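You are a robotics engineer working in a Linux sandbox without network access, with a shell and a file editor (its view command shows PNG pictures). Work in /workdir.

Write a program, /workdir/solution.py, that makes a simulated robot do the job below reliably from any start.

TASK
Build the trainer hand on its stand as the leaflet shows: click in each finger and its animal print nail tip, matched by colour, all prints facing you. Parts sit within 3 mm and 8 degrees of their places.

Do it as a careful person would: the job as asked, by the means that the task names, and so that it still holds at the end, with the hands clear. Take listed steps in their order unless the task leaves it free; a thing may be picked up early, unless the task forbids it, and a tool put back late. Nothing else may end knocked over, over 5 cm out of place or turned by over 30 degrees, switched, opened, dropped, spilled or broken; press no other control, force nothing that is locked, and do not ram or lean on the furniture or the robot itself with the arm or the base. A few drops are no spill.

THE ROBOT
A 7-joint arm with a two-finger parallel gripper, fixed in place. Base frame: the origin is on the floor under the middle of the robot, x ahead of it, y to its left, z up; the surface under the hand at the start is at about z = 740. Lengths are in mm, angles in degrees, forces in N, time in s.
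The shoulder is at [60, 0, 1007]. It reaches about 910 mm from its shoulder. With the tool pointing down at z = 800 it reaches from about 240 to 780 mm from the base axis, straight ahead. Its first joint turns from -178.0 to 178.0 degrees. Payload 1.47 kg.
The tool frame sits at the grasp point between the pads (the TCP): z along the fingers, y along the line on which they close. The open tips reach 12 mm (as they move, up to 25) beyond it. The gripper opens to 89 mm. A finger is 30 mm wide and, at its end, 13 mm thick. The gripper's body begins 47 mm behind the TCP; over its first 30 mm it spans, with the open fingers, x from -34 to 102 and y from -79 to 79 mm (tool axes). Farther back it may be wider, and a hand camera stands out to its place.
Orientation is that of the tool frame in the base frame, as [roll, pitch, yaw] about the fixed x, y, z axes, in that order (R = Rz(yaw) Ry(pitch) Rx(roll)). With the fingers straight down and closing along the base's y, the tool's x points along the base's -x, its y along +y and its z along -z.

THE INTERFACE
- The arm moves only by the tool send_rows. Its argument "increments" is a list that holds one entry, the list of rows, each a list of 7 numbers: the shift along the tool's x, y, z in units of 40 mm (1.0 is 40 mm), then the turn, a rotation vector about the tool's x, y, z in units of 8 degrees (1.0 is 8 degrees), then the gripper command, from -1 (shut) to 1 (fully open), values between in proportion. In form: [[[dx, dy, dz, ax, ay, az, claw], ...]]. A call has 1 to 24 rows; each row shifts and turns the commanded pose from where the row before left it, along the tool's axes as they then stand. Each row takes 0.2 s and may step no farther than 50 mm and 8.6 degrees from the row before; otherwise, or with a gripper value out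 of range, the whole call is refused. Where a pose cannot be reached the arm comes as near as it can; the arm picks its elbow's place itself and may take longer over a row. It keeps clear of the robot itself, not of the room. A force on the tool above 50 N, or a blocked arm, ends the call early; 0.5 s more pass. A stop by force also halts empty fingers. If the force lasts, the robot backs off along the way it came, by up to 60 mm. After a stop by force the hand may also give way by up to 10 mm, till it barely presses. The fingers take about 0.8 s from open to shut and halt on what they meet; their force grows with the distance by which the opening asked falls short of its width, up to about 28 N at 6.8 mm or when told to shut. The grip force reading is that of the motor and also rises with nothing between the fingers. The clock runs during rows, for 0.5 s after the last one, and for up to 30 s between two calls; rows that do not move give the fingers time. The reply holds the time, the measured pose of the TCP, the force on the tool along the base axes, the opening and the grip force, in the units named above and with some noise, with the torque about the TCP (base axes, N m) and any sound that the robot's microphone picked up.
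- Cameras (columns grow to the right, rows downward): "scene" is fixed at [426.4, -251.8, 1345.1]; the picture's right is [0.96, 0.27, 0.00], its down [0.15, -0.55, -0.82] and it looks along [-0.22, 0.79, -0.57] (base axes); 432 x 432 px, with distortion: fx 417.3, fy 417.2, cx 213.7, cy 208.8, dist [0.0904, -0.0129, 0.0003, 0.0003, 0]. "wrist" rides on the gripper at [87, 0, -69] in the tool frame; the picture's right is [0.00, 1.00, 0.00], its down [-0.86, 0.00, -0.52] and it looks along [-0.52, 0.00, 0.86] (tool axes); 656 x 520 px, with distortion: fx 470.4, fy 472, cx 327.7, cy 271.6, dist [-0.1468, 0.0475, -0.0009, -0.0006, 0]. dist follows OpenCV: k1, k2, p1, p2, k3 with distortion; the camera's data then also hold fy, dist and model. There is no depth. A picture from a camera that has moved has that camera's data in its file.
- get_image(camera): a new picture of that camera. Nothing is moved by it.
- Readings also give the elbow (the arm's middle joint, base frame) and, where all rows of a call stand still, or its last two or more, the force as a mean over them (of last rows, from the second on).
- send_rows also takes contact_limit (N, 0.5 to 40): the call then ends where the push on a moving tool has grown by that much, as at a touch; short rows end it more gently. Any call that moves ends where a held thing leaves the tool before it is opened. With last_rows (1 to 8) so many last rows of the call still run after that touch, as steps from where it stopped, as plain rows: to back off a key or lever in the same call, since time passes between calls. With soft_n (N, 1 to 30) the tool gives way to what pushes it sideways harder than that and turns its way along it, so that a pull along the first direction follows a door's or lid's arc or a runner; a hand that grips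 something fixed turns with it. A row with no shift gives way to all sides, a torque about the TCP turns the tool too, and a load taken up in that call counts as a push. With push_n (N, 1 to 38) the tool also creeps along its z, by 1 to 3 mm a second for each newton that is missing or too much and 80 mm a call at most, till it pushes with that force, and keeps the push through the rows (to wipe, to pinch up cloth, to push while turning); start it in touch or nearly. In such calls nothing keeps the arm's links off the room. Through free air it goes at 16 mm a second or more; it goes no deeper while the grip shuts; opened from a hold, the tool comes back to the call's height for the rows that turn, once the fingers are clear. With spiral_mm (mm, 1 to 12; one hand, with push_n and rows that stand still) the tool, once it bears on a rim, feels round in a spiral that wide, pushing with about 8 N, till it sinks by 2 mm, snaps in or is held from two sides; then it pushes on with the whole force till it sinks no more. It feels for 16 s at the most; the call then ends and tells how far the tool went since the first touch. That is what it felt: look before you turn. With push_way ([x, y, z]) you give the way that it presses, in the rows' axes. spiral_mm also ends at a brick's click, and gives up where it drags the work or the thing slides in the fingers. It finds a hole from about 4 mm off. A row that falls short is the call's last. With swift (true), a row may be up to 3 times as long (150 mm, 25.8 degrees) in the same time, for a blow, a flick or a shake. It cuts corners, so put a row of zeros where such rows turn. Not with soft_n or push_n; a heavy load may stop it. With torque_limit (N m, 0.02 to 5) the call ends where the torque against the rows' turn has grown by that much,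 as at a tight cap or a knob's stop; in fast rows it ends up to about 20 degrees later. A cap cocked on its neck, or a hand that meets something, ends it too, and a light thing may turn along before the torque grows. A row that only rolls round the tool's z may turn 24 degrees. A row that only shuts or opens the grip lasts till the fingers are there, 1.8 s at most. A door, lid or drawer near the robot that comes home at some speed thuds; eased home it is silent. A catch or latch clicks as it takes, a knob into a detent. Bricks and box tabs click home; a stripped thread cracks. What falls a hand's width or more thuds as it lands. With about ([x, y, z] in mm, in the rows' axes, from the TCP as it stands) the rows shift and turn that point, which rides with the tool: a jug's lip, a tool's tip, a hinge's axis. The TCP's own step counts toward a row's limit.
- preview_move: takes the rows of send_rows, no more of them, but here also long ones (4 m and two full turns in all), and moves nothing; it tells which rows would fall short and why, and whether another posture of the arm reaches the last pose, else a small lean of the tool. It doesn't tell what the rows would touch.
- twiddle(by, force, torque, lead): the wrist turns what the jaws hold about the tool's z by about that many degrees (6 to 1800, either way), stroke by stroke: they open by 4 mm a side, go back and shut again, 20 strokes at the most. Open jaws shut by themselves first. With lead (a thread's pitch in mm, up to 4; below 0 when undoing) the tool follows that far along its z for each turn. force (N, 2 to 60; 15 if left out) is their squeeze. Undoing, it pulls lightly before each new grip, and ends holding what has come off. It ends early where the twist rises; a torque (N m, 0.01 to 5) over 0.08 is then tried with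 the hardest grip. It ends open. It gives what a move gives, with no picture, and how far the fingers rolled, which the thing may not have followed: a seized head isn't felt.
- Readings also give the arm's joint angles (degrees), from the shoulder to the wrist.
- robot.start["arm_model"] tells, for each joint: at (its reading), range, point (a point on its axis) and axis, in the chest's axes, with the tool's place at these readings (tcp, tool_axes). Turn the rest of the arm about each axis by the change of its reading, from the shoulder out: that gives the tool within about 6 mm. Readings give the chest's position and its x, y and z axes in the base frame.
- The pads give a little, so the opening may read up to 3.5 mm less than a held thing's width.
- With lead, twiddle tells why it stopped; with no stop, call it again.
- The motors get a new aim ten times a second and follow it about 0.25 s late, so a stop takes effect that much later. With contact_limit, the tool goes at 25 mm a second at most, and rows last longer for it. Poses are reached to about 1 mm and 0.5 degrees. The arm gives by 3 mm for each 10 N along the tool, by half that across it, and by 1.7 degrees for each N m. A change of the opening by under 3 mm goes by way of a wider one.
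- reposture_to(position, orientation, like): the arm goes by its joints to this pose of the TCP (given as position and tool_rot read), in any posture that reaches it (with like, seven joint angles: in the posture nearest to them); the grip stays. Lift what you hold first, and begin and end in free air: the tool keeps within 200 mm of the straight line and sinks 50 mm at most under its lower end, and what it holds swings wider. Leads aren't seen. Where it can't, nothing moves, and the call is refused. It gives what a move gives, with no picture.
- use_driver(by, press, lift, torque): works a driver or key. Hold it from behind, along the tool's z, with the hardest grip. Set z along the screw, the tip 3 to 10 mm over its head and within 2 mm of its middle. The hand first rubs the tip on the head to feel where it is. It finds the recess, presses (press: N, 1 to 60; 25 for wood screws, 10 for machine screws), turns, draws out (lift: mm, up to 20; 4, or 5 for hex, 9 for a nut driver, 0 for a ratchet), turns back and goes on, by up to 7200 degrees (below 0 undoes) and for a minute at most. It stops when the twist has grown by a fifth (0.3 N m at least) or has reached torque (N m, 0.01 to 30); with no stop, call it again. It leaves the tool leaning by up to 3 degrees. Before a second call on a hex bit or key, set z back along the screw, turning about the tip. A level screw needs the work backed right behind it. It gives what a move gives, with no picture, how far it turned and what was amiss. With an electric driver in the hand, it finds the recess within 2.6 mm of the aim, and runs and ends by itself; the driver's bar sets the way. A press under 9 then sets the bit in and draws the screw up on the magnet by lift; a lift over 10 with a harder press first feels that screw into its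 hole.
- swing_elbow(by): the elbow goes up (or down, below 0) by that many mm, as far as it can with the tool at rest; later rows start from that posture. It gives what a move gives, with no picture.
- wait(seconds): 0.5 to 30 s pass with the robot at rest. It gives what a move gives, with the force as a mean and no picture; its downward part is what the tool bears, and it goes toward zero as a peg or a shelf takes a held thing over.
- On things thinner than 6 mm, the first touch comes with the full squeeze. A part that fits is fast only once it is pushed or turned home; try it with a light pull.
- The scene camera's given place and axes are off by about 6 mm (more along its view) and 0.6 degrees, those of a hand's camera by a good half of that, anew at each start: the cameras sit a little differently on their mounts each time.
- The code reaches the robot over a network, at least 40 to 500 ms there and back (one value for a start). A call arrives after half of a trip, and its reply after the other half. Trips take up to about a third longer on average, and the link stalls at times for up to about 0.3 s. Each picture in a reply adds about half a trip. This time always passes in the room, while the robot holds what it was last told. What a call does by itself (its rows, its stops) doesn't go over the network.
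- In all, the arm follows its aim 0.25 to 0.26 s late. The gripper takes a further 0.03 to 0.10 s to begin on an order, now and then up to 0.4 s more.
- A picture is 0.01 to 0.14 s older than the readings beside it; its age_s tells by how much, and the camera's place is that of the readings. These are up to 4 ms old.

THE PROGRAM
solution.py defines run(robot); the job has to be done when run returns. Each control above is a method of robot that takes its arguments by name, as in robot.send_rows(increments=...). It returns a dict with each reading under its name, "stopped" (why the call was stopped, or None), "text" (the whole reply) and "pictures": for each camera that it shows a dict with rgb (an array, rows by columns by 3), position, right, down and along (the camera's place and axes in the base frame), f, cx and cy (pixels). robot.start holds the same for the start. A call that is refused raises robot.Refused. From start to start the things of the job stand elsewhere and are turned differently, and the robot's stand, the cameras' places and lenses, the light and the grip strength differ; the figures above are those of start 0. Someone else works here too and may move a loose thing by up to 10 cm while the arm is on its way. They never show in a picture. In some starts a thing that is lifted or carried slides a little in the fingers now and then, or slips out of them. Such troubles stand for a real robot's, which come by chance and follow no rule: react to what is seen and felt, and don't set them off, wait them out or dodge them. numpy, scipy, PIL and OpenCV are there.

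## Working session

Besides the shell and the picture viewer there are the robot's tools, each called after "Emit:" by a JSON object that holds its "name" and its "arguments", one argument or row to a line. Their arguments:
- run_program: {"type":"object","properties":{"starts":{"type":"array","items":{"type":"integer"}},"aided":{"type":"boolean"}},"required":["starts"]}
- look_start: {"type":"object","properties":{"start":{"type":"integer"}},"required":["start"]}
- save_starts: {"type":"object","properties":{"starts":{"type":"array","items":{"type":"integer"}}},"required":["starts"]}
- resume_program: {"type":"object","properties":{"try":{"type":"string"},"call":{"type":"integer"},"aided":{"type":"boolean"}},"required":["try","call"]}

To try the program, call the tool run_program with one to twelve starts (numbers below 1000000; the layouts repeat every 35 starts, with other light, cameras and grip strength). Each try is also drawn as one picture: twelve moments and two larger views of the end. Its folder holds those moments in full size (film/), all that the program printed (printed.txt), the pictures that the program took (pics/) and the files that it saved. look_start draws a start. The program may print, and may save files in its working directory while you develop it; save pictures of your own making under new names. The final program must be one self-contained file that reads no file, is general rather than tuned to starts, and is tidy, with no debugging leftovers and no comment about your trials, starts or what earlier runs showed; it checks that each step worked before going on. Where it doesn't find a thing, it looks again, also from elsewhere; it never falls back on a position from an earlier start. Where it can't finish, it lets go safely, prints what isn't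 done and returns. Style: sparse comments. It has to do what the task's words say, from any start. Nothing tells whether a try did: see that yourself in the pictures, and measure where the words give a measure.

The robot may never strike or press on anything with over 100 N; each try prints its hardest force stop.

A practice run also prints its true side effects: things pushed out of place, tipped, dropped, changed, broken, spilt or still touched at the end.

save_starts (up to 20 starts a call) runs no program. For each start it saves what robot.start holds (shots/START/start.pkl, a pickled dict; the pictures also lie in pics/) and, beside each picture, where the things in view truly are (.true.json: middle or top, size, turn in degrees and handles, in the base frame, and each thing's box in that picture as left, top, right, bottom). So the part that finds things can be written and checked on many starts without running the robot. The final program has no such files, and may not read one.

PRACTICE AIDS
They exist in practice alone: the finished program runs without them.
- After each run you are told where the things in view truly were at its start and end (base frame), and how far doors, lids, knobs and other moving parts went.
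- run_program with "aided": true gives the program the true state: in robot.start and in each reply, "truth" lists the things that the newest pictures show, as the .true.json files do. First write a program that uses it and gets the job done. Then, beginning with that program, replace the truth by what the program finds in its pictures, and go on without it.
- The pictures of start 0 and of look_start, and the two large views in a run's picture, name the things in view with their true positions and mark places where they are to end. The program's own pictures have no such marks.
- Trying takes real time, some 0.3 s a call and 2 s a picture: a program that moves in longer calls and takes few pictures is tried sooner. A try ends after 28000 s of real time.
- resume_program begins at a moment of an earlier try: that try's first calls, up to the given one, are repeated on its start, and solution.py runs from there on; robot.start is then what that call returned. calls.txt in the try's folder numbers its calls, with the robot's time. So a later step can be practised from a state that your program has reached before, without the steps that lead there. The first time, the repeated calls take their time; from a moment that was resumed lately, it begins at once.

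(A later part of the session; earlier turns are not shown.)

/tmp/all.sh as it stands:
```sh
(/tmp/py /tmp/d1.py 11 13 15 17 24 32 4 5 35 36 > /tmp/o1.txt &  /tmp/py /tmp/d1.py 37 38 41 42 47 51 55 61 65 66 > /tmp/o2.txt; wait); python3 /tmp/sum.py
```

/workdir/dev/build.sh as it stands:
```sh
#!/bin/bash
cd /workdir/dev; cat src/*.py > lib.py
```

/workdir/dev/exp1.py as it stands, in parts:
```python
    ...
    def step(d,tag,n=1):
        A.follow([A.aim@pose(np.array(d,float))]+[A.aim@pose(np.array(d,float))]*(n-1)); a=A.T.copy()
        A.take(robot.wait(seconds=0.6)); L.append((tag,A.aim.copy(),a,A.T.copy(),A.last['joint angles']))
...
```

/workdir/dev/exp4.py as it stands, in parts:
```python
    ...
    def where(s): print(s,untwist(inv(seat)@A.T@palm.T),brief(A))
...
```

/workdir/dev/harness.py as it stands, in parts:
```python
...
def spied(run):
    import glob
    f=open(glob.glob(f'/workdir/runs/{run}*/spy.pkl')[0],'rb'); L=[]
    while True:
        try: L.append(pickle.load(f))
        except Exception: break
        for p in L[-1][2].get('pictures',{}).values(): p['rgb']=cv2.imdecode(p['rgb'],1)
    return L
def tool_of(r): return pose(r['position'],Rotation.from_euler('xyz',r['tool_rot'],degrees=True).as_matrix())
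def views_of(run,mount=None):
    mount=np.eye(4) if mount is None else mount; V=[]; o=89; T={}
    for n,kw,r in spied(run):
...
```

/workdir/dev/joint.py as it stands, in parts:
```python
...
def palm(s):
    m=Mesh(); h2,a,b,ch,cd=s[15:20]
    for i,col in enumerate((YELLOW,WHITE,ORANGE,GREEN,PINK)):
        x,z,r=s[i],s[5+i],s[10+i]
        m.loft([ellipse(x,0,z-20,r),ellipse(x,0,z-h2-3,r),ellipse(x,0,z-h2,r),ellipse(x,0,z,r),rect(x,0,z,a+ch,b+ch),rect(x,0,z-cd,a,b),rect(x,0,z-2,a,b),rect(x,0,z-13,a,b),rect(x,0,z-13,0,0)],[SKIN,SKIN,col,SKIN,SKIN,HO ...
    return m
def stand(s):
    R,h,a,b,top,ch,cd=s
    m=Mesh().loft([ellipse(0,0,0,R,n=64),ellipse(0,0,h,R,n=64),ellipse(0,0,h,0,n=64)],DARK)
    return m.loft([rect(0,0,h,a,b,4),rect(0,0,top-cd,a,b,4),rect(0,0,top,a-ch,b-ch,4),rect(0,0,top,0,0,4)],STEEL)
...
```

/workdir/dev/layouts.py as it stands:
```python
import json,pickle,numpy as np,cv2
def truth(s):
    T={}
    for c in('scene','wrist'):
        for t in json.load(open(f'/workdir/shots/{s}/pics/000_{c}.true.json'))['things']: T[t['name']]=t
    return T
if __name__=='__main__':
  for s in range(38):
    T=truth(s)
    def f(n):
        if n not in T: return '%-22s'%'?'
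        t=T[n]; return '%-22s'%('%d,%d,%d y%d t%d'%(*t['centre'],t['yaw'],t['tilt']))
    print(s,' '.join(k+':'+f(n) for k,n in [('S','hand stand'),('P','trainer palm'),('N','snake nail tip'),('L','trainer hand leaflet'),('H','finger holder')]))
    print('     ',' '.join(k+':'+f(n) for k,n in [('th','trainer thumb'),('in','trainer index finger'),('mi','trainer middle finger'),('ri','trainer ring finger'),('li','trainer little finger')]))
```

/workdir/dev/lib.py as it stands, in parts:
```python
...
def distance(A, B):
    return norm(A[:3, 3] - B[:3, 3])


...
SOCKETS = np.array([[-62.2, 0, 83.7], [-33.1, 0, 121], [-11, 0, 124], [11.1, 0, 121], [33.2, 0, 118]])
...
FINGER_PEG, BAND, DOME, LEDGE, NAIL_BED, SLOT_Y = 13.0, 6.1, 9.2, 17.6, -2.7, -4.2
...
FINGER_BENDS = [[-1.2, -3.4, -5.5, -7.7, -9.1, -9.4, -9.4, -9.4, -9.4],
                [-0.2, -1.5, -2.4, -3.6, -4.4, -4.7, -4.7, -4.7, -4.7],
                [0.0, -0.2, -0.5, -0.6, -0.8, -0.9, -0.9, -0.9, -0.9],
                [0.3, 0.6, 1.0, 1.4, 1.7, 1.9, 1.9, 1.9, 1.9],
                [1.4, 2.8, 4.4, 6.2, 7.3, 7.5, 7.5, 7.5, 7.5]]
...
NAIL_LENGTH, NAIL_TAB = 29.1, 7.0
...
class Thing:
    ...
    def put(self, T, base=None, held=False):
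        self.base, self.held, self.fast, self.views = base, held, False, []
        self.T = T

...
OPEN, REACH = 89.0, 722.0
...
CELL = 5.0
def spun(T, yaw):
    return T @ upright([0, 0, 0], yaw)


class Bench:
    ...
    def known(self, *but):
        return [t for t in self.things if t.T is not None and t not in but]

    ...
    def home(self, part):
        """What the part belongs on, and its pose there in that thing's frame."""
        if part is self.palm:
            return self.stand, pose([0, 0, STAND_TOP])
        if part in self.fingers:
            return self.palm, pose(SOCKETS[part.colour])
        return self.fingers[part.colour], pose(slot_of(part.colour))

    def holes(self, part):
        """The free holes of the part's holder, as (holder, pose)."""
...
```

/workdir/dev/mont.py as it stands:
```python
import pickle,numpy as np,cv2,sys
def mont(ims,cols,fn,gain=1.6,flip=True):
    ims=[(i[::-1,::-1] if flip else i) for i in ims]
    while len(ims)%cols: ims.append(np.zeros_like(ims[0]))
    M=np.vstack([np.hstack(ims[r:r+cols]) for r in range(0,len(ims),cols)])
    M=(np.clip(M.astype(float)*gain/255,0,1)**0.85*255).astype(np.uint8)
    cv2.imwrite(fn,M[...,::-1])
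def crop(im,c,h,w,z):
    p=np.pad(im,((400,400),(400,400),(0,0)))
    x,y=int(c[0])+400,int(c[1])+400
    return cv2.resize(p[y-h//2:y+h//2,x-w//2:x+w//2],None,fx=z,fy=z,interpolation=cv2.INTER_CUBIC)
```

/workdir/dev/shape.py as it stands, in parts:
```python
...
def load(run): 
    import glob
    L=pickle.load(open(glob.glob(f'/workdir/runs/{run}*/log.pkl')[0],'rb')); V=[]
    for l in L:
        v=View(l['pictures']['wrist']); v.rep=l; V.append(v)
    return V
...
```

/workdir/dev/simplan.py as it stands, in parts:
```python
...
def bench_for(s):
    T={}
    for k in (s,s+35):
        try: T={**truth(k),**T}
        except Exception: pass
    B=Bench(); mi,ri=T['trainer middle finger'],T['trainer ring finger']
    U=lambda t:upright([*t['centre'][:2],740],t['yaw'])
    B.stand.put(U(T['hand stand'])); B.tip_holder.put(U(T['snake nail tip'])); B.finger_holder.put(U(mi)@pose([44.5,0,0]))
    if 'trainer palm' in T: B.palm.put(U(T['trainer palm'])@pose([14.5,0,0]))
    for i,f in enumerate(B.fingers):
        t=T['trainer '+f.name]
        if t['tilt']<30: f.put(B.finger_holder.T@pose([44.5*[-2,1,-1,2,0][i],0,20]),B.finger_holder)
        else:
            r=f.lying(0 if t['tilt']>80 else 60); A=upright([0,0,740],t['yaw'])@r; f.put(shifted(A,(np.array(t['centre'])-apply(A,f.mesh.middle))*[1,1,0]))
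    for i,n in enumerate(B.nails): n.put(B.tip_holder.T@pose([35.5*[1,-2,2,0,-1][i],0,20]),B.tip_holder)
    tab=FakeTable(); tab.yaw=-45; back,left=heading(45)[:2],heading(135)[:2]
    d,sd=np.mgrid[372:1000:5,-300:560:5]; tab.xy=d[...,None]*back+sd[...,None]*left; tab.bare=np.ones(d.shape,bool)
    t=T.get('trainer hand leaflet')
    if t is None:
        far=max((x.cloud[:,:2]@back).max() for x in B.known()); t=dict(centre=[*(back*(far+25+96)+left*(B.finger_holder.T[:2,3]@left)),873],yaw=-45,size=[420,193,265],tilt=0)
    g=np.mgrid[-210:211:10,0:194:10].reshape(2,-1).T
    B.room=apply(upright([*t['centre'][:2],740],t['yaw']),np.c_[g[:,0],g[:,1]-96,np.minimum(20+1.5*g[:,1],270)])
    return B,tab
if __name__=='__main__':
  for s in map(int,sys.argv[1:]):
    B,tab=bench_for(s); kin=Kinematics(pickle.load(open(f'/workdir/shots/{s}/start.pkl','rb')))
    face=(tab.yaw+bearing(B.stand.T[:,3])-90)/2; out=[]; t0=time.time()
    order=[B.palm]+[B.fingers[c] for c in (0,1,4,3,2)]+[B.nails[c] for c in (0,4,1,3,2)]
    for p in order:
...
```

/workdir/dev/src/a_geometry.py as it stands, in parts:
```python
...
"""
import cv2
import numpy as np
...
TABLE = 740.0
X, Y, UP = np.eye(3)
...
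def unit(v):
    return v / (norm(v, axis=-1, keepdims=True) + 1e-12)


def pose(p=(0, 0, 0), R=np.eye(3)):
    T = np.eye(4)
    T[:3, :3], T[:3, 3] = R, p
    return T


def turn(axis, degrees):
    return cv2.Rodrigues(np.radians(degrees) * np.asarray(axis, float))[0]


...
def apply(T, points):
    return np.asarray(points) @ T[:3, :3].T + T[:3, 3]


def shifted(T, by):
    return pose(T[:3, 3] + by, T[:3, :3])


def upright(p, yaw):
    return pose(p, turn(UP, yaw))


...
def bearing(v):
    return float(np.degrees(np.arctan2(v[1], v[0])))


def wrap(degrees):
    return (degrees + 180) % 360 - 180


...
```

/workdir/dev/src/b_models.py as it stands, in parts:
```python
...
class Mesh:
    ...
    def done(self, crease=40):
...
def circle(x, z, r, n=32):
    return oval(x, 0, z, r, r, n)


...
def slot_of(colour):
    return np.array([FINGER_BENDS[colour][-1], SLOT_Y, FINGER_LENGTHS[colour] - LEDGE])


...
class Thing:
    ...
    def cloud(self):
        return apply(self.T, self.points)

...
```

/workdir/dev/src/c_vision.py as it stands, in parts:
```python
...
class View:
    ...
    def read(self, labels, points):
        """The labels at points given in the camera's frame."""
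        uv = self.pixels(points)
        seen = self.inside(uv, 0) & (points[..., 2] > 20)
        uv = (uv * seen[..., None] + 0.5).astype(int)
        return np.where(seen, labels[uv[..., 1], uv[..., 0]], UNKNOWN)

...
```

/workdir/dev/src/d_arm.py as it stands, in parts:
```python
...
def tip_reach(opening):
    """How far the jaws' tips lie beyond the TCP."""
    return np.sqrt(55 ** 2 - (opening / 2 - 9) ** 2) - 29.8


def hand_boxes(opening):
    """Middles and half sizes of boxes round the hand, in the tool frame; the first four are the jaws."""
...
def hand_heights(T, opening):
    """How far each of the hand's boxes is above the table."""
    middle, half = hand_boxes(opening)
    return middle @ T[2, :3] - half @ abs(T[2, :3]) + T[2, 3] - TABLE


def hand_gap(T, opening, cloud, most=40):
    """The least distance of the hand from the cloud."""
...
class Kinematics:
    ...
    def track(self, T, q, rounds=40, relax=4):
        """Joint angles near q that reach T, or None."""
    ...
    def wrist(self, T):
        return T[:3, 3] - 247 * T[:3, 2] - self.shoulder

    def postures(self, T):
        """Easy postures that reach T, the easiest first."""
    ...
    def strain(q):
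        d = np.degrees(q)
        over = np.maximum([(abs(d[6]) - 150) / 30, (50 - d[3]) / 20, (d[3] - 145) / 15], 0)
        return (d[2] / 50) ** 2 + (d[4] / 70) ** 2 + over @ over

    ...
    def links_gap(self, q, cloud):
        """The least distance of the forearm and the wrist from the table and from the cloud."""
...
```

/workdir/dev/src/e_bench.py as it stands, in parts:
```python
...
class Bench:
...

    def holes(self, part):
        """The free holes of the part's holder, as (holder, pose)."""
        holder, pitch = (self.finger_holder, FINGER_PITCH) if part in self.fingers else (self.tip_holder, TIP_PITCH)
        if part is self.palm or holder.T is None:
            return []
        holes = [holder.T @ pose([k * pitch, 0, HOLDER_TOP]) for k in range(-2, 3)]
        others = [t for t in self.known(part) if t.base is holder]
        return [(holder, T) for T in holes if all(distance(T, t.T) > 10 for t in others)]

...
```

View /tmp/m.png

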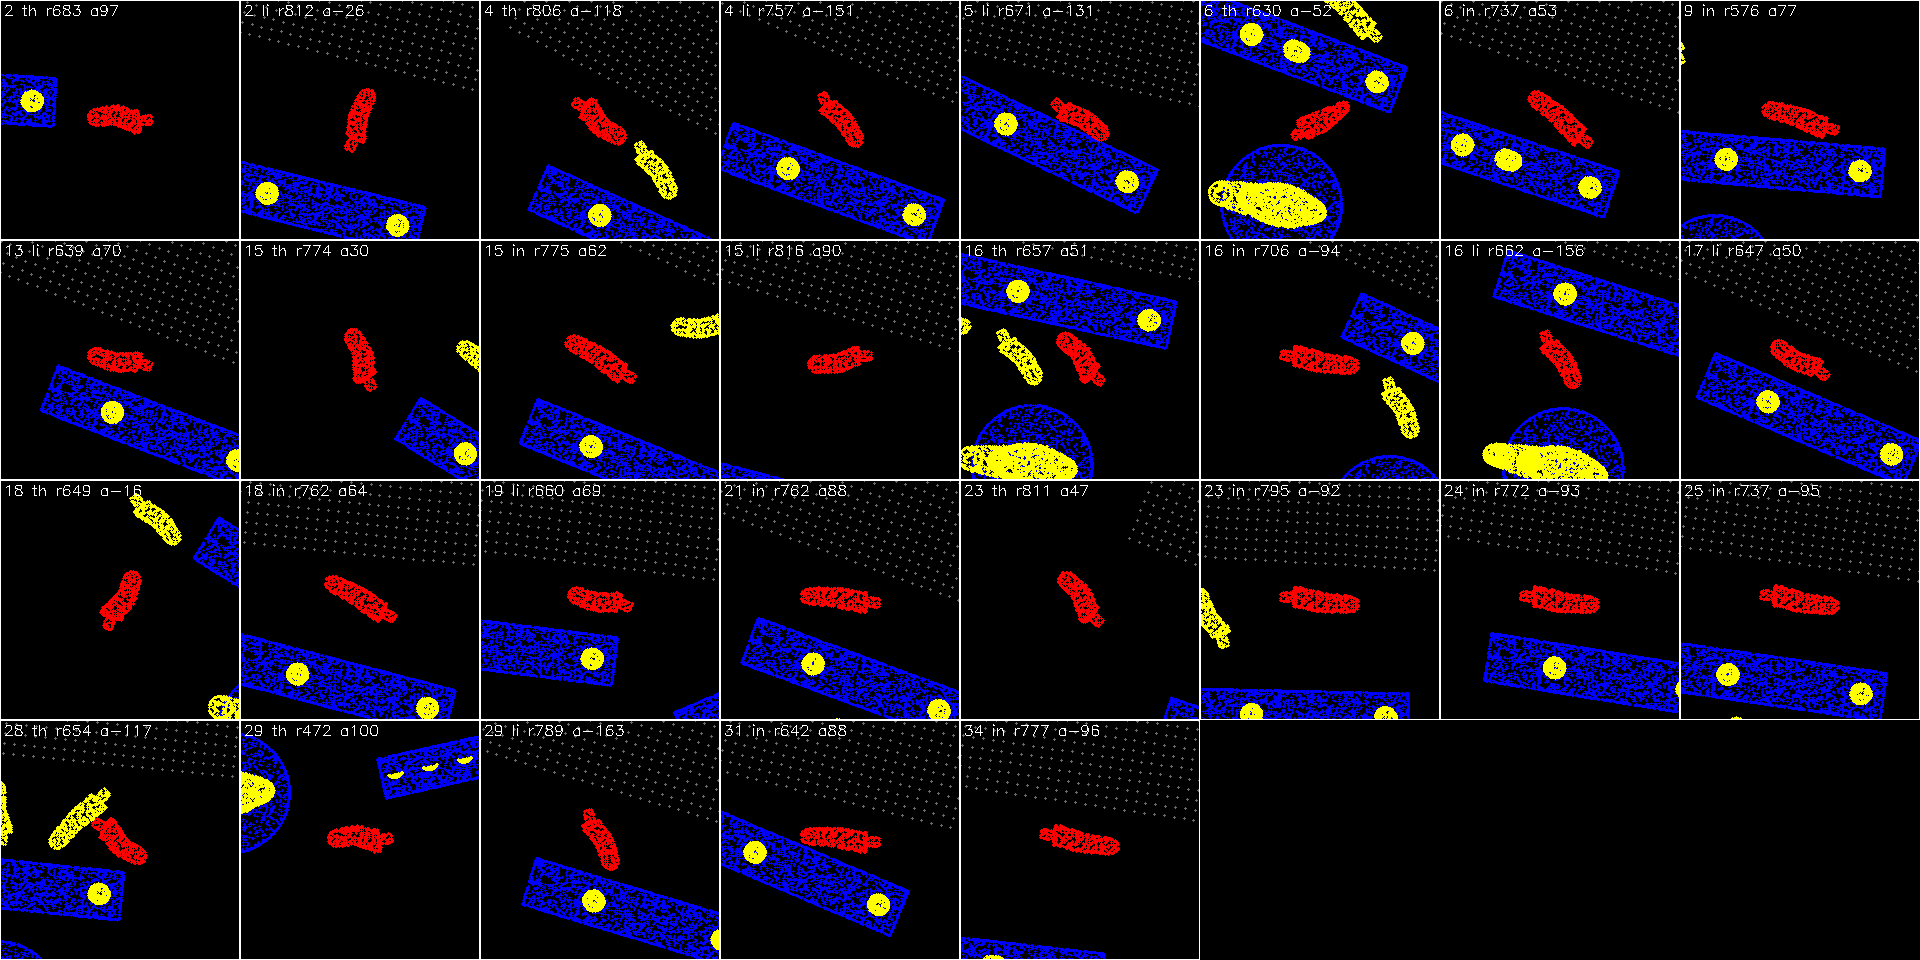

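```bash
cd /workdir/dev; cat > src/f_plan.py <<'E'
# ---------------------------------------------------------------- grasps

HOVER, PLAY, REGRASP = 45.0, 3.5, 5.0


class Grasp:
    """The tool's pose T in the part's frame, and the part's width there."""

    def __init__(self, T, width, cost=0.0):
        self.T, self.width, self.cost = T, width, cost


def grasp_at(part, point, closing, up, tilt, x, depth, cost):
    """The tool leans by tilt about the closing line; the point lies at x across the jaws, depth behind their tips."""
    across = unit(np.cross(up, closing))
    R = np.stack([across, unit(closing), np.cross(across, unit(closing))], 1) @ turn(Y, tilt)
    P = (part.skin - point) @ R + [x, 0, -depth]
    y = P[(abs(P[:, 0]) < 15) & (abs(P[:, 2] + 20) < 20), 1]
    width = y.max() - y.min()
    return Grasp(pose(point + R @ [-x, y.min() + width / 2, depth - tip_reach(width)], R), width, cost)


def low_grasps(part, rest, point, closing, tilts, cost, offsets=(0,)):
    """Grasps on a lying part, with the jaws' lowest corner just above what it lies on."""
    up, floor, found = rest[2, :3], max(apply(rest, part.mesh.V)[:, 2].min(), TABLE), []
    below = min(apply(rest, point)[2] - floor - 1.8, 12)
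    for side, tilt, offset in product((1, -1), tilts, offsets):
        sin, cos = abs(np.sin(np.radians(tilt))), np.cos(np.radians(tilt))
        x = -np.sign(tilt) * max(15 - below / (2 * sin + 1e-6), 0)
        depth = (below - (15 - abs(x)) * sin) / cos
        grasp = grasp_at(part, point, side * closing, up, tilt, x + offset, depth, cost + abs(offset) / 10)
        rise = max(floor + 1.8 - TABLE - hand_heights(rest @ grasp.T, grasp.width)[:2].min(), 0)
        grasp.T, grasp.cost = shifted(grasp.T, up * rise), grasp.cost + 0.5 * rise
        found += [grasp] * int(rise < 0.6 * below and grasp.width < OPEN - 2)
    return found


def grasps_for(bench, part, rest):
    """Grasps from the top, and those that suit the pose which the part rests in."""
    lying, level = rest[2, 2] < 0.9, unit(np.cross(rest[2, :3], UP))
    if part is bench.palm:
        return [grasp_at(part, UP * 104, closing, UP, tilt, 0, 11, abs(tilt) / 20)
                for closing, tilt in product((Y, -Y), (0, 15, -15, 30, -30))]
    if part in bench.nails:
        return [grasp_at(part, UP * (NAIL_LENGTH - 4), closing, UP, tilt, x, 5, abs(tilt) / 15 + abs(x) / 20)
                for closing, tilt, x in product((Y, -Y), (0, 12, -12), (0, 5, -5))]
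    tip = slot_of(part.colour) * [1, 0, 1]
    found = [grasp_at(part, tip, closing, UP, tilt, x, depth, abs(tilt) / 30 + abs(closing[0]) + abs(x) / 15 + (11 - depth) / 5)
             for closing, tilt, x, depth in product((X, -X, Y, -Y), (0, 15, -15, 30, -30), (0, 6, -6), (11, 6))]
    if not lying:
        return found
    found += low_grasps(part, rest, tip, level, (32, 38, 44, 50, 54, 58, 62), 0)
    for point in (tip, np.array([FINGER_BENDS[part.colour][2], 0, tip[2] / 3]), UP * BAND / 2):
        found += low_grasps(part, rest, point, level, (0, 12, -12, 24, -24) + (36, 48) * (point is not tip), 0.3)
        for lean in (10, -10):
            found += low_grasps(part, rest, point, turn(UP, lean) @ level, (0, 15, -15, 30), 0.5)
    peg, dome = -UP * FINGER_PEG, tip + UP * LEDGE
    found += low_grasps(part, rest, (peg + dome) / 2, dome - peg, (0, 8, -8), 1.5, (0, 8, -8))
    return found + low_grasps(part, rest, (peg + dome) / 2, dome - peg, (15, -15, 22, -22, 30, 38, 46), 2)


class Planner:
    """Finds the grasp and the place for a part's next move: home, or to where it can be gripped anew."""

    def __init__(self, bench, table, kin, part):
        self.bench, self.table, self.kin, self.part = bench, table, kin, part
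        self.cloud = bench.cloud(part)

    def effort(self, T, grasp, least=1.5):
        """How awkward it is to hold the part at T by this grasp; infinite if that can't be done."""
        tool = T @ grasp.T
        above = shifted(tool, UP * HOVER)
        if max(norm(self.kin.wrist(tool)), norm(self.kin.wrist(above))) > REACH or tool[2, 2] > -0.2:
            return np.inf
        heights = hand_heights(tool, grasp.width)
        if heights[:2].min() < least - 0.3 or heights[2:].min() < least + 3:
            return np.inf
        near, gap = self.cloud[norm(self.cloud - tool[:3, 3], axis=1) < 260], 8
        for height in (0, 20, HOVER):
            gap = hand_gap(shifted(tool, UP * height), min(grasp.width + 2 * PLAY, OPEN), near, gap)
            if gap < least:
                return np.inf
        for q in self.kin.postures(tool):
            if self.kin.links_gap(q, self.cloud) > 8 and self.kin.track(above, q, 12, 1) is not None:
                return 0.05 * (8 - gap) ** 2 + self.kin.strain(q)
        return np.inf

    def clearings(self, rest):
        """Poses on the bare table, well away from all else, in which the part rests as it does now."""
        table, part = self.table, self.part
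        inland = cv2.distanceTransform(np.pad(table.bare, 1).astype(np.uint8), cv2.DIST_L2, 5)[1:-1, 1:-1] * CELL
        xy = table.xy[inland > part.mesh.radius + 20]
        room = cKDTree(self.cloud[:, :2]).query(xy)[0] - part.mesh.radius
        merit = np.minimum(room, 60) - 0.2 * abs(norm(xy - self.kin.shoulder[:2], axis=1) - 490) - 1e3 * (room < 15)
        merit -= 0.1 * norm(xy - self.bench.stand.T[:2, 3], axis=1)
        rest = shifted(rest, -apply(rest, part.mesh.middle) * [1, 1, 0] - UP * apply(rest, part.mesh.V)[:, 2].min())
        poses = []
        while len(poses) < 36 and merit.max(initial=-1e3) > -500:
            spot = xy[merit.argmax()]
            merit[norm(xy - spot, axis=1) < 100] = -1e3
            poses += [upright([*spot, TABLE], yaw) @ rest for yaw in range(0, 360, 30)]
        return [(None, T) for T in poses]

    def plan(self, goal, rest, held=None):
        """The moves (grasp, base, pose) that bring the part to its goal; it lies at rest, or lay there and is held."""
        bench, part = self.bench, self.part
        grasps = [held] * bool(held) + grasps_for(bench, part, rest)
        places = [(holder, spun(T, yaw)) for holder, T in bench.holes(part) for yaw in (0, 180)]
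        places = [goal, (part.base, rest)] + places + (self.clearings(rest) if rest[2, 2] < 0.9 or part is bench.palm else [])
        cost = np.array([grasp.cost for grasp in grasps])
        # efforts are guessed, and worked out only along the cheapest way
        efforts = np.where([[T[2, :3] @ g.T[:3, 2] < -0.2 for g in grasps] for _, T in places], 0.3, np.inf)
        sure = np.zeros(efforts.shape, bool)
        if held:
            efforts[1], sure[1] = np.r_[0, cost[1:] + np.inf], True
        while True:
            to_go = np.r_[0, np.full(len(places) - 1, np.inf)]
            for _ in range(5):
                onward = (efforts + to_go[:, None]).min(0) + cost
                to_go[1:] = (efforts[1:] + onward).min(1) + REGRASP
            if to_go[1] == np.inf:
                return None
            steps, place = [], 1
            while place:
                g = (efforts[place] + onward).argmin()
                steps += [(place, g), ((efforts[:, g] + to_go).argmin(), g)]
                place = steps[-1][0]
            doubtful = [step for step in steps if not sure[step]]
            if not doubtful:
                return [(grasps[g], *places[place]) for place, g in steps[1::2]]
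            place, g = min(doubtful, key=lambda step: step[0])
            efforts[place, g] = self.effort(places[place][1], grasps[g], 0.5 if grasps[g] is held else 1.5)
            sure[place, g] = True


E
sed -i 's/^import cv2$/from itertools import product\n\nimport cv2/' src/a_geometry.py; ./build.sh
python3 - <<'E'
s=open('/workdir/dev/simplan.py').read()
i=s.index("    order=[B.palm]")
s=s[:i]+'''    if B.palm.T is None: B.palm.put(upright([100,600,740],0))
    for group in ([B.palm],[B.fingers[c] for c in (0,1,4,3,2)],[B.nails[c] for c in (0,4,1,3,2)]):
      while group:
        for p in group:
            base,seat=B.home(p)
            if p is B.palm and abs(wrap(bearing(base.T[:,0])-face))>90: seat=spun(seat,180)
            P=Planner(B,tab,kin,p); moves=P.plan((base,base.T@seat),p.T)
            if moves: break
        else: out.append('FAIL:'+','.join(p.name[:2] for p in group)); [p.put(B.home(p)[0].T@B.home(p)[1],B.home(p)[0]) for p in group]; break
        txt=''
        for g,b,T in moves:
            e=g.cost+P.effort(p.T,g)+P.effort(T,g)
            txt+='%s%s%d/%.0f '%('.' if b is base else 'H' if b else 'S','E' if g.width>50 else '',round(np.degrees(np.arccos(-g.T[2,2]))),e); p.put(T,b)
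        if p is B.palm: B.stand.put(upright(B.stand.T[:3,3],face)); seat=B.home(p)[1]
        p.put(base.T@seat,base); group.remove(p)
        if len(moves)>1 or e>2 or p in B.fingers: out.append('%s:%s'%(p.name[:2],txt))
    print(s,' '.join(out),'%.0fs'%(time.time()-t0),flush=True)
'''
open('/workdir/dev/simplan.py','w').write(s)
E
cat > /tmp/sp.sh <<'E'
(/tmp/py simplan.py $(seq 0 17) > /tmp/o1.txt 2>&1 & /tmp/py simplan.py $(seq 18 34) > /tmp/o2.txt 2>&1; wait); cat /tmp/o1.txt /tmp/o2.txt
E
bash /tmp/sp.sh
```

```text
0 th:S73/0 .43/2  in:S93/0 .31/0  li:.49/0  ri:.0/0  mi:.0/0  2s
1 th:S97/0 .39/3  in:S81/0 .39/0  li:.49/2  ri:.0/0  mi:.0/0  3s
2 in:S69/0 H31/0 .15/1  li:S117/1 H31/2 .15/1  ri:.0/0  mi:.30/2  FAIL:th 11s
3 th:S65/0 .39/2  in:S93/0 .35/1  li:S93/0 .43/0  ri:.0/0  mi:.0/0  3s
4 in:S105/0 H39/1 .15/1  li:S81/2 .31/0  ri:.0/0  mi:.0/0  FAIL:th 6s
5 th:S97/0 .39/2  in:.0/0  ri:.0/0  mi:.0/0  FAIL:li ze:.12/3  4s
6 th:S73/2 H11/0 .0/0  li:.0/0  in:S117/2 H39/1 .15/1  ri:.0/0  mi:.15/1  6s
7 th:S97/0 .39/2  in:.39/2  li:S125/1 .43/0  ri:.0/0  mi:.0/0  4s
8 th:.39/3  in:S125/1 .49/0  li:S93/0 .55/1  ri:.0/0  mi:.0/0  4s
9 th:S65/0 .39/2  in:SE90/4 .43/0  li:S93/1 .49/0  ri:.0/0  mi:.0/0  4s
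10 th:S73/0 .39/2  in:S105/1 .39/0  li:.61/0  ri:.0/0  mi:.0/0  3s
11 th:S129/0 .39/3  in:S125/1 .39/0  li:.43/1  ri:.0/0  mi:.0/0  4s
12 th:S129/1 .43/2  in:.78/3  li:.78/4  ri:.0/0  mi:.0/0  4s
13 th:S129/1 .43/2  in:.78/3  li:SE91/3 .31/0  ri:.0/0  mi:.0/0  4s
14 th:.43/4  in:.0/0  li:.43/1  ri:.0/0  mi:.0/0  2s
15 in:S129/1 H39/1 .0/0  ri:.0/0  mi:.0/0  th:S129/1 H35/1 .15/1  FAIL:li 8s
16 in:S69/0 H31/2 .30/2  li:S105/0 H35/3 .30/3  ri:.0/0  th:S109/2 H35/2 .15/1  mi:.15/1  10s
17 th:.43/3  in:S125/1 .61/0  li:SE91/3 .61/1  ri:.0/0  mi:.0/0  le:.0/2  ze:.0/3  sn:.0/2  ti:.0/2  4s
18 in:S117/1 H39/1 .0/0  li:S69/0 H31/0 .0/0  ri:.0/0  mi:.0/0  th:S129/0 H47/2 .15/1  9s
19 th:.39/2  in:S125/0 .49/1  li:SE90/3 .35/0  ri:.0/0  mi:.0/0  5s
20 th:S129/0 .39/3  in:S105/1 .31/0  li:S105/1 .39/0  ri:.0/0  mi:.0/0  3s
21 th:S129/0 .39/2  in:S93/3 .31/0  li:S105/1 .39/0  ri:.0/0  mi:.0/0  3s
22 th:S129/1 .43/2  in:S105/0 .35/0  li:.61/1  ri:.0/0  mi:.0/0  5s
23 in:SE91/3 .31/0  li:S105/1 .31/0  ri:.0/0  mi:.0/0  th:S127/3 H35/2 .15/1  9s
24 th:S129/1 .43/2  li:S93/0 .43/0  ri:.0/0  mi:.0/0  in:SE91/4 H39/0 .0/0  6s
25 th:S65/0 .43/2  in:S93/2 .39/0  li:S93/0 .49/0  ri:.0/0  mi:.0/0  4s
26 th:S73/1 .39/2  in:.61/0  li:S117/1 .43/0  ri:.0/0  mi:.0/0  4s
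27 th:S129/0 .43/3  in:S125/0 .43/0  li:S93/0 .49/0  ri:.0/0  mi:.0/0  4s
28 in:S105/1 .31/1  li:S93/0 .31/0  ri:.0/0  mi:.0/0  FAIL:th 8s
29 in:S93/0 H39/1 .30/2  ri:.0/0  mi:.15/1  th:S97/0 H53/1 .30/1  FAIL:li 8s
30 th:H47/2 .0/0  in:.69/1  li:.69/0  ri:.0/0  mi:.0/0  2s
31 th:.43/3  li:.61/1  ri:.0/0  mi:.0/0  FAIL:in le:.12/4  ch:.12/3  ze:.0/2  sn:.12/4  ti:.12/3  5s
32 th:S97/0 H35/1 .0/0  in:S125/3 .31/0  li:.35/2  ri:.0/0  mi:.15/1  3s
33 th:S129/0 .43/2  in:.55/1  li:.61/1  ri:.0/0  mi:.0/0  2s
34 th:S73/0 .39/2  in:SE91/3 .31/0  li:.0/0  ri:.0/0  mi:.0/0  2s
```

```bash
cd /workdir/dev; cat > /tmp/d3.py <<'E'
from simplan import *
import collections
def why(P,T,g):
    tool=T@g.T; above=shifted(tool,UP*HOVER); k=P.kin
    if tool[2,2]>-.2: return 'up'
    r=max(norm(k.wrist(tool)),norm(k.wrist(above)))
    if r>REACH: return 'reach'
    h=hand_heights(tool,g.width)
    if h[:2].min()<1.2: return 'jawlow'
    if h[2:].min()<4.5: return 'low%d'%h.argmin()
    for t in P.bench.known(P.part)+[None]:
        c=t.cloud if t else P.bench.room
        for hh in (0,20,45):
            if hand_gap(shifted(tool,UP*hh),min(g.width+7,89),c,8)<1.5:
                m,hf=hand_boxes(min(g.width+7,89)); Q=(c-tool[:3,3]-UP*hh)@tool[:3,:3]
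                return 'hit %s box%d'%(t.name[:8] if t else 'room',np.argmin([norm(np.maximum(abs(Q-a)-b,0),axis=1).min() for a,b in zip(m,hf)]))
    Q=k.postures(tool)
    if not Q: return 'noposture'
    if max(k.links_gap(q,P.cloud) for q in Q)<=8: return 'links'
    return 'ok' if P.effort(T,g)<99 else 'above'
def tau(g): return round(np.degrees(np.arccos(-g.T[2,2])))
if __name__=='__main__':
  for s,c in [(2,0),(4,0),(5,4),(15,4),(28,0),(29,4),(31,1)]:
    B,tab=bench_for(s); kin=Kinematics(pickle.load(open(f'/workdir/shots/{s}/start.pkl','rb')))
    face=(tab.yaw+bearing(B.stand.T[:,3])-90)/2; B.stand.put(upright(B.stand.T[:3,3],face)); B.palm.put(B.stand.T@pose([0,0,18]),B.stand)
    for k in range(5):
        if k!=c: B.fingers[k].put(B.palm.T@pose(SOCKETS[k]),B.palm)
    p=B.fingers[c]; P=Planner(B,tab,kin,p); G=grasps_for(B,p,p.T)
    print(s,p.name,len(G),'start',dict(collections.Counter(why(P,p.T,g) for g in G[120:])))
    print('   goal',dict(collections.Counter(why(P,B.palm.T@pose(SOCKETS[c]),g) for g in G[:120])))
    for h,T in B.holes(p)[::2]:
        print('   hole r%d'%norm((T[:3,3]-kin.shoulder)[:2]),[(tau(g),why(P,spun(T,180),g)) for g in G[120:127]], dict(collections.Counter(why(P,spun(T,180),g) for g in G[:120])).get('ok'))
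E
/tmp/py /tmp/d3.py
```

```text
2 thumb 217 start {'ok': 59, 'links': 6, 'hit finger h box10': 1, 'hit finger h box6': 1, 'reach': 30}
   goal {'hit palm box0': 15, 'hit middle f box4': 27, 'hit palm box1': 15, 'hit middle f box5': 15, 'hit index fi box6': 7, 'hit index fi box5': 2, 'hit index fi box4': 3, 'hit middle f box6': 8, 'hit middle f box10': 1, 'ok': 24, 'hit middle f box8': 1, 'hit ring fin box8': 2}
   hole r761 [(65, 'low8'), (59, 'low8'), (53, 'links'), (47, 'links'), (43, 'links'), (39, 'links'), (35, 'links')] 24
   hole r729 [(65, 'low8'), (59, 'low8'), (53, 'hit stand box8'), (47, 'hit palm box8'), (43, 'hit palm box8'), (39, 'hit palm box8'), (35, 'hit palm box8')] 36
   hole r707 [(65, 'low8'), (59, 'low8'), (53, 'hit palm box7'), (47, 'hit little f box7'), (43, 'links'), (39, 'links'), (35, 'links')] 66
4 thumb 217 start {'reach': 94, 'links': 2, 'noposture': 1}
   goal {'hit palm box0': 15, 'hit middle f box4': 27, 'hit palm box1': 15, 'hit middle f box5': 15, 'hit index fi box6': 7, 'hit index fi box5': 2, 'hit index fi box4': 3, 'hit middle f box6': 8, 'hit middle f box10': 1, 'ok': 24, 'hit middle f box8': 1, 'hit ring fin box8': 2}
   hole r730 [(65, 'low8'), (59, 'low8'), (53, 'ok'), (47, 'links'), (43, 'links'), (39, 'links'), (35, 'links')] 36
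   hole r693 [(65, 'low8'), (59, 'low8'), (53, 'hit stand box8'), (47, 'hit palm box7'), (43, 'hit palm box7'), (39, 'hit palm box7'), (35, 'hit palm box8')] 54
   hole r667 [(65, 'low8'), (59, 'low8'), (53, 'hit stand box8'), (47, 'hit palm box7'), (43, 'hit palm box7'), (39, 'hit palm box7'), (35, 'hit palm box8')] 78
5 little finger 249 start {'hit finger h box1': 50, 'reach': 36, 'hit finger h box0': 43}
   goal {'hit middle f box5': 30, 'hit ring fin box1': 2, 'hit middle f box4': 34, 'hit ring fin box0': 2, 'ok': 34, 'hit ring fin box4': 13, 'hit middle f box6': 4, 'hit ring fin box5': 1}
   hole r695 [(61, 'low8'), (55, 'low8'), (49, 'ok'), (43, 'ok'), (39, 'ok'), (35, 'ok'), (31, 'ok')] 72
   hole r648 [(61, 'low8'), (55, 'low8'), (49, 'ok'), (43, 'ok'), (39, 'ok'), (35, 'ok'), (31, 'ok')] 92
   hole r611 [(61, 'low8'), (55, 'low8'), (49, 'ok'), (43, 'ok'), (39, 'ok'), (35, 'ok'), (31, 'ok')] 102
15 little finger 249 start {'reach': 126, 'links': 3}
   goal {'hit middle f box5': 30, 'hit ring fin box1': 2, 'hit middle f box4': 34, 'hit ring fin box0': 2, 'ok': 34, 'hit ring fin box4': 13, 'hit middle f box6': 4, 'hit ring fin box5': 1}
   hole r707 [(61, 'low8'), (55, 'low8'), (49, 'ok'), (43, 'ok'), (39, 'ok'), (35, 'ok'), (31, 'ok')] 70
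   hole r672 [(61, 'low8'), (55, 'low8'), (49, 'hit palm box7'), (43, 'hit palm box7'), (39, 'hit thumb box7'), (35, 'hit thumb box7'), (31, 'hit thumb box7')] 78
   hole r648 [(61, 'low8'), (55, 'low8'), (49, 'hit stand box8'), (43, 'hit palm box7'), (39, 'hit palm box7'), (35, 'hit palm box7'), (31, 'hit palm box7')] 72
28 thumb 217 start {'hit finger h box1': 28, 'hit finger h box0': 21, 'reach': 17, 'hit finger h box3': 2, 'ok': 27, 'above': 2}
   goal {'hit palm box0': 15, 'hit middle f box4': 27, 'hit palm box1': 15, 'hit middle f box5': 15, 'hit index fi box6': 7, 'hit index fi box5': 2, 'hit index fi box4': 3, 'hit middle f box6': 8, 'hit middle f box10': 1, 'ok': 24, 'hit middle f box8': 1, 'hit ring fin box8': 2}
   hole r650 [(65, 'low8'), (59, 'low8'), (53, 'hit palm box7'), (47, 'hit palm box7'), (43, 'hit palm box7'), (39, 'hit palm box7'), (35, 'hit palm box7')] 85
   hole r619 [(65, 'low8'), (59, 'low8'), (53, 'hit stand box8'), (47, 'hit stand box8'), (43, 'hit palm box7'), (39, 'hit palm box7'), (35, 'hit palm box7')] 86
   hole r601 [(65, 'low8'), (59, 'low8'), (53, 'hit palm box7'), (47, 'hit palm box7'), (43, 'hit palm box7'), (39, 'hit palm box7'), (35, 'hit palm box7')] 96
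29 little finger 249 start {'hit finger h box1': 8, 'reach': 105, 'hit finger h box0': 1, 'links': 14, 'hit finger h box3': 1}
   goal {'hit middle f box5': 30, 'hit ring fin box1': 2, 'hit middle f box4': 34, 'hit ring fin box0': 2, 'ok': 34, 'hit ring fin box4': 13, 'hit middle f box6': 4, 'hit ring fin box5': 1}
   hole r743 [(61, 'low8'), (55, 'low8'), (49, 'hit thumb box7'), (43, 'ok'), (39, 'ok'), (35, 'ok'), (31, 'ok')] 24
   hole r716 [(61, 'low8'), (55, 'low8'), (49, 'hit stand box8'), (43, 'hit palm box8'), (39, 'hit palm box8'), (35, 'hit palm box8'), (31, 'hit palm box8')] 37
   hole r700 [(61, 'low8'), (55, 'low8'), (49, 'hit stand box8'), (43, 'hit palm box8'), (39, 'hit palm box8'), (35, 'hit palm box8'), (31, 'hit palm box8')] 72
31 index finger 252 start {'hit finger h box0': 62, 'hit finger h box1': 65, 'reach': 5}
   goal {'hit middle f box0': 30, 'hit middle f box1': 30, 'ok': 44, 'hit middle f box5': 5, 'hit middle f box4': 11}
   hole r659 [(61, 'links'), (55, 'links'), (49, 'ok'), (43, 'ok'), (39, 'ok'), (35, 'ok'), (31, 'ok')] 88
   hole r614 [(61, 'links'), (55, 'links'), (49, 'links'), (43, 'ok'), (39, 'ok'), (35, 'ok'), (31, 'ok')] 108
   hole r579 [(61, 'links'), (55, 'links'), (49, 'ok'), (43, 'ok'), (39, 'ok'), (35, 'ok'), (31, 'ok')] 113
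```

```bash
cd /workdir/dev; python3 - <<'E'
def sub(fn,a,b):
    s=open(fn).read(); assert s.count(a)==1,(fn,a); open(fn,'w').write(s.replace(a,b))
f='src/f_plan.py'
s=open(f).read(); i=s.index('    def plan(self')
s=s[:i]+'''    def plan(self, goals, rest, held=None):
        """The moves (grasp, base, pose) that bring the part to a goal; it lies at rest, or lay there and is held."""
        part = self.part
        grasps = [held] * bool(held) + grasps_for(self.bench, part, rest)
        places = [(part.base, rest)] + self.bench.holes(part, (0, 180))
        places += self.clearings(rest) if rest[2, 2] < 0.9 or part is self.bench.palm else []
        first_goal, places = len(places), places + goals
        cost = np.array([grasp.cost for grasp in grasps])
        # efforts are guessed, and worked out only along the cheapest way
        efforts = np.where([[T[2, :3] @ g.T[:3, 2] < -0.2 for g in grasps] for _, T in places], 0.3, np.inf)
        sure = np.zeros(efforts.shape, bool)
        if held:
            efforts[0], sure[0] = np.r_[0, cost[1:] + np.inf], True
        while True:
            to_go = np.r_[np.full(first_goal, np.inf), np.zeros(len(goals))]
            for _ in range(5):
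                onward = (efforts + to_go[:, None]).min(0) + cost
                to_go[:first_goal] = (efforts[:first_goal] + onward).min(1) + REGRASP
            if to_go[0] == np.inf:
                return []
            steps, place = [], 0
            while place < first_goal:
                g = (efforts[place] + onward).argmin()
                steps += [(place, g), ((efforts[:, g] + to_go).argmin(), g)]
                place = steps[-1][0]
            doubtful = [step for step in steps if not sure[step]]
            if not doubtful:
                return [(grasps[g], *places[place]) for place, g in steps[1::2]]
            place, g = min(doubtful, key=lambda step: step[0] % first_goal)
            efforts[place, g] = self.effort(places[place][1], grasps[g], 0.5 if grasps[g] is held else 1.5)
            sure[place, g] = True


'''
open(f,'w').write(s)
sub(f,"(32, 38, 44, 50, 54, 58, 62)","(32, 38, 44, 50, 54, 58, 61, 64)")
sub(f,'''    peg, dome =''','''    found += low_grasps(part, rest, UP * BAND / 2, level, (0, 8, -8), 1, (9, -9))
    peg, dome =''')
sub(f,"(0, 8, -8), 1.5, (0, 8, -8))","(0, 8, -8), 1.5, (0, 7, -7, 11, -11))")
f='src/e_bench.py'
sub(f,'def holes(self, part):','def holes(self, part, yaws=(0,)):')
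sub(f,'return [(holder, T) for T in holes if all(distance(T, t.T) > 10 for t in others)]','return [(holder, spun(T, yaw)) for T in holes for yaw in yaws if all(distance(T, t.T) > 10 for t in others)]')
f='simplan.py'
sub(f,"P.plan((base,base.T@seat),p.T)","P.plan([(base,base.T@seat)],p.T)")
sub(f,"    for group in (",'''    for p in [B.fingers[c] for c in (0,1,4)]*2:
        while not p.standing:
            T0=B.palm.T; B.palm.put(upright(B.stand.T[:3,3]+UP*18,face)); ok=Planner(B,tab,kin,p).plan([(B.palm,B.palm.T@pose(SOCKETS[p.colour]))],p.T); B.palm.put(T0)
            if ok: break
            P=Planner(B,tab,kin,p); moves=P.plan(B.holes(p,(0,180)),p.T)
            if not moves: break
            g,b,T=moves[0]; e=g.cost+P.effort(p.T,g)+P.effort(T,g); p.put(T,b)
            out.append('[%s:%s%s%d/%.0f]'%(p.name[:2],'H' if b else 'S','E' if g.width>50 else '',round(np.degrees(np.arccos(-g.T[2,2]))),e))
    for group in (''')
sub(f,"    for i,n in enumerate(B.nails)",'''    import glob
    for fn in glob.glob('/tmp/bench_*'):
        if int(fn[:-4].split('start')[1])%35==s and s!=13:
            P,tab,room=pickle.load(open(fn,'rb'))
            for t in B.things[:9]:
                if P[t.name][0] is not None: t.put(P[t.name][0],B.finger_holder if P[t.name][1] else None)
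            if '014' in fn:
                for i,n in enumerate(B.nails): n.put(B.tip_holder.T@pose([35.5*[1,-2,2,0,-1][i],0,20]),B.tip_holder)
                B.room=room; return B,tab
    for i,n in enumerate(B.nails)''')
E
./build.sh; bash /tmp/all.sh >/dev/null; bash /tmp/sp.sh
```

```text
0 th:.47/3  in:S93/0 .43/1  li:.48/0  ri:.0/0  mi:.0/0  5s
1 th:S97/0 .43/3  in:S81/1 .49/1  li:.50/1  ri:.0/0  mi:.0/0  8s
2 th:S95/0 H34/1 .15/1  in:S70/0 H33/0 .15/1  li:S116/1 .28/0  ri:.0/0  mi:.30/2  14s
3 th:S63/0 .41/2  in:S70/0 .40/1  li:S67/0 .41/0  ri:.0/0  mi:.0/0  8s
4 in:S105/0 H32/1 .15/1  li:S73/1 H33/0 .15/1  ri:.0/0  mi:.0/0  FAIL:th 13s
5 th:S97/0 .39/2  in:.0/0  ri:.0/0  mi:.0/0  FAIL:li ze:.12/3  6s
6 th:S81/2 .5/1  li:.0/0  in:S117/1 H35/1 .15/1  ri:.0/0  mi:.15/1  9s
7 [th:H71/3] th:.0/0  in:.37/1  li:S124/0 .42/0  ri:.0/0  mi:.0/0  8s
8 th:.39/3  in:S69/1 .43/0  li:S69/0 .55/0  ri:.0/0  mi:.0/0  9s
9 th:S65/0 .39/2  in:SE90/3 .61/0  li:S93/1 .61/0  ri:.0/0  mi:.0/0  8s
10 th:S73/0 .39/2  in:S105/1 .55/0  li:.61/0  ri:.0/0  mi:.0/0  7s
11 th:S129/0 .39/3  in:S125/1 .39/0  li:.42/1  ri:.0/0  mi:.0/0  11s
12 th:.68/5  in:S69/0 .61/0  li:S116/2 .60/0  ri:.0/0  mi:.0/0  6s
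13 th:S129/1 .43/2  in:.78/3  li:SE91/3 .61/0  ri:.0/0  mi:.0/0  9s
14 th:.43/4  in:.0/0  li:.43/1  ri:.0/0  mi:.0/0  3s
15 [th:S130/1] [th:H37/1] th:.0/0  in:S130/1 H33/1 .0/0  ri:.0/0  mi:.0/0  FAIL:li 15s
16 [th:S95/2] [th:H45/2] th:.0/0  in:S67/0 H37/1 .30/2  li:S103/0 .27/0  ri:.0/0  mi:.15/1  13s
17 th:.42/3  in:S124/1 .60/0  li:SE91/3 .60/0  ri:.0/0  mi:.0/0  le:.0/2  ze:.0/3  sn:.0/2  ti:.0/2  6s
18 [th:S129/0] [th:H36/1] th:.0/0  in:S117/1 H39/2 .0/0  li:S69/0 .29/0  ri:.0/0  mi:.0/0  19s
19 th:.43/2  in:S125/0 .49/1  li:SE90/3 .49/0  ri:.0/0  mi:.0/0  14s
20 [th:S128/1] [th:H38/0] th:.0/0  in:S117/0 .35/1  li:S73/1 .43/0  ri:.0/0  mi:.0/0  13s
21 th:S129/0 .39/2  in:S93/3 .39/0  li:S105/1 .43/0  ri:.0/0  mi:.0/0  7s
22 th:S129/1 .43/2  in:S69/0 .55/0  li:.61/1  ri:.0/0  mi:.0/0  12s
23 [th:S133/1] [th:H39/1] th:.0/0  in:SE91/3 .32/0  li:S105/1 .35/0  ri:.0/0  mi:.0/0  14s
24 th:S131/1 .41/2  li:S69/1 .43/0  ri:.0/0  mi:.0/0  in:SE91/3 H35/0 .0/0  8s
25 th:S65/0 .43/2  in:S78/2 .43/0  li:S93/0 .49/0  ri:.0/0  mi:.0/0  6s
26 th:S71/1 .34/2  in:.59/0  li:.67/1  ri:.0/0  mi:.0/0  4s
27 th:S129/0 .43/3  in:S125/0 .43/0  li:S93/0 .49/0  ri:.0/0  mi:.0/0  9s
28 [th:S127/5] [th:H33/1] th:.0/0  in:S93/0 .32/0  li:S93/0 .29/0  ri:.0/0  mi:.0/0  13s
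29 [th:H43/2] th:.0/0  in:S93/0 H29/2 .15/1  ri:.0/0  mi:.15/1  FAIL:li 11s
30 th:.48/2  in:.69/1  li:.78/0  ri:.0/0  mi:.0/0  5s
31 th:.42/3  li:.59/1  ri:.0/0  mi:.0/0  FAIL:in le:.12/4  ch:.12/3  ze:.0/2  sn:.12/4  ti:.12/3  9s
32 th:S100/0 H36/1 .0/0  in:S126/2 .33/0  li:S71/1 .34/0  ri:.0/0  mi:.15/1  9s
33 th:S129/0 .43/2  in:.55/1  li:.61/1  ri:.0/0  mi:.0/0  6s
34 th:S73/0 .39/2  in:SE91/3 .35/0  li:.0/0  ri:.0/0  mi:.0/0  4s
```

```bash
cd /workdir/dev; cat > /tmp/d4.py <<'E'
sys_path=__import__('sys').path.append('/tmp')
from d3 import *
from mont import *
ims=[]
for s,c in [(4,0),(5,4),(15,4),(29,4),(31,1)]:
    B,tab=bench_for(s); kin=Kinematics(pickle.load(open(f'/workdir/shots/{s}/start.pkl','rb')))
    p=B.fingers[c]; P=Planner(B,tab,kin,p); G=grasps_for(B,p,p.T)
    print(s,p.name,len(G),'start',dict(collections.Counter(why(P,p.T,g) for g in G[120:])))
    print([(tau(g),round(g.width),round(np.degrees(np.arccos(-(p.T@g.T)[2,2]))),round(norm(kin.wrist(p.T@g.T))),why(P,p.T,g)) for g in G[120:] if s not in(5,31) and norm(kin.wrist(p.T@g.T))<735])
    d=p.middle-kin.shoulder
    im=np.zeros((400,400,3),np.uint8); R=turn(UP,90-bearing(d)); k=3 if s in(5,31) else .8
    for cl,col in [(B.room,(90,90,90))]+[(apply(t.T,t.skin),(255,0,0) if t is p else (0,0,255) if t.main==DARK else (255,255,0)) for t in B.known()]:
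        q=((cl-p.middle)@R.T)[:,:2]*[k,-k]+[200,200 if k==3 else 80]
        for x in q: cv2.circle(im,(int(x[0]),int(x[1])),1,col,-1)
    cv2.rectangle(im,(0,0),(399,399),(255,255,255)); ims.append(im)
mont(ims,5,'/tmp/m.png',1,False)
E
/tmp/py /tmp/d4.py
```

```text
4 thumb 226 start {'reach': 105, 'noposture': 1}
[(46, 19, 50, 733, 'reach'), (42, 19, 54, 732, 'reach'), (38, 19, 58, 732, 'reach'), (35, 19, 61, 732, 'reach'), (32, 19, 64, 733, 'reach'), (66, 30, 31, 721, 'noposture'), (66, 28, 31, 725, 'reach')]
5 little finger 247 start {'hit finger h box1': 47, 'reach': 32, 'hit finger h box0': 48}
[]
15 little finger 243 start {'reach': 120, 'ok': 3}
[(93, 65, 22, 724, 'reach'), (93, 65, 22, 724, 'reach'), (94, 65, 30, 693, 'ok'), (95, 65, 38, 665, 'ok'), (95, 65, 46, 640, 'ok')]
29 little finger 275 start {'hit finger h box1': 9, 'reach': 130, 'hit finger h box0': 1, 'hit middle f box5': 4, 'hit middle f box6': 8, 'hit finger h box3': 1, 'hit middle f box10': 1, 'ok': 1}
[(61, 20, 32, 649, 'hit finger h box1'), (55, 18, 38, 629, 'hit finger h box1'), (49, 18, 44, 611, 'hit finger h box1'), (43, 18, 50, 596, 'hit finger h box1'), (39, 18, 54, 587, 'hit finger h box1'), (35, 18, 58, 580, 'hit finger h box1'), (32, 18, 61, 577, 'hit finger h box1'), (29, 18, 64, 574, 'hit finger h box1'), (81, 20, 12, 723, 'reach'), (69, 22, 24, 678, 'hit finger h box1'), (81, 20, 12, 723, 'reach'), (69, 22, 24, 678, 'hit finger h box0'), (78, 21, 18, 728, 'reach'), (63, 20, 31, 672, 'hit middle f box5'), (78, 21, 18, 728, 'reach'), (69, 25, 24, 698, 'hit middle f box6'), (57, 25, 36, 655, 'hit middle f box5'), (45, 25, 48, 619, 'hit finger h box3'), (69, 25, 24, 698, 'hit middle f box6'), (78, 26, 18, 719, 'hit middle f box10'), (63, 25, 31, 663, 'hit middle f box5'), (78, 26, 18, 719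, 'ok'), (63, 25, 31, 691, 'hit middle f box6'), (69, 23, 24, 704, 'hit middle f box6'), (57, 22, 36, 662, 'hit middle f box6'), (45, 23, 48, 626, 'hit middle f box5'), (69, 23, 24, 704, 'hit middle f box6'), (78, 24, 18, 726, 'reach'), (63, 23, 31, 671, 'hit middle f box6'), (78, 24, 18, 726, 'reach'), (63, 23, 31, 697, 'hit middle f box6'), (86, 65, 38, 734, 'reach'), (85, 65, 46, 732, 'reach')]
31 index finger 278 start {'hit finger h box0': 75, 'hit finger h box1': 78, 'reach': 5}
[]
```

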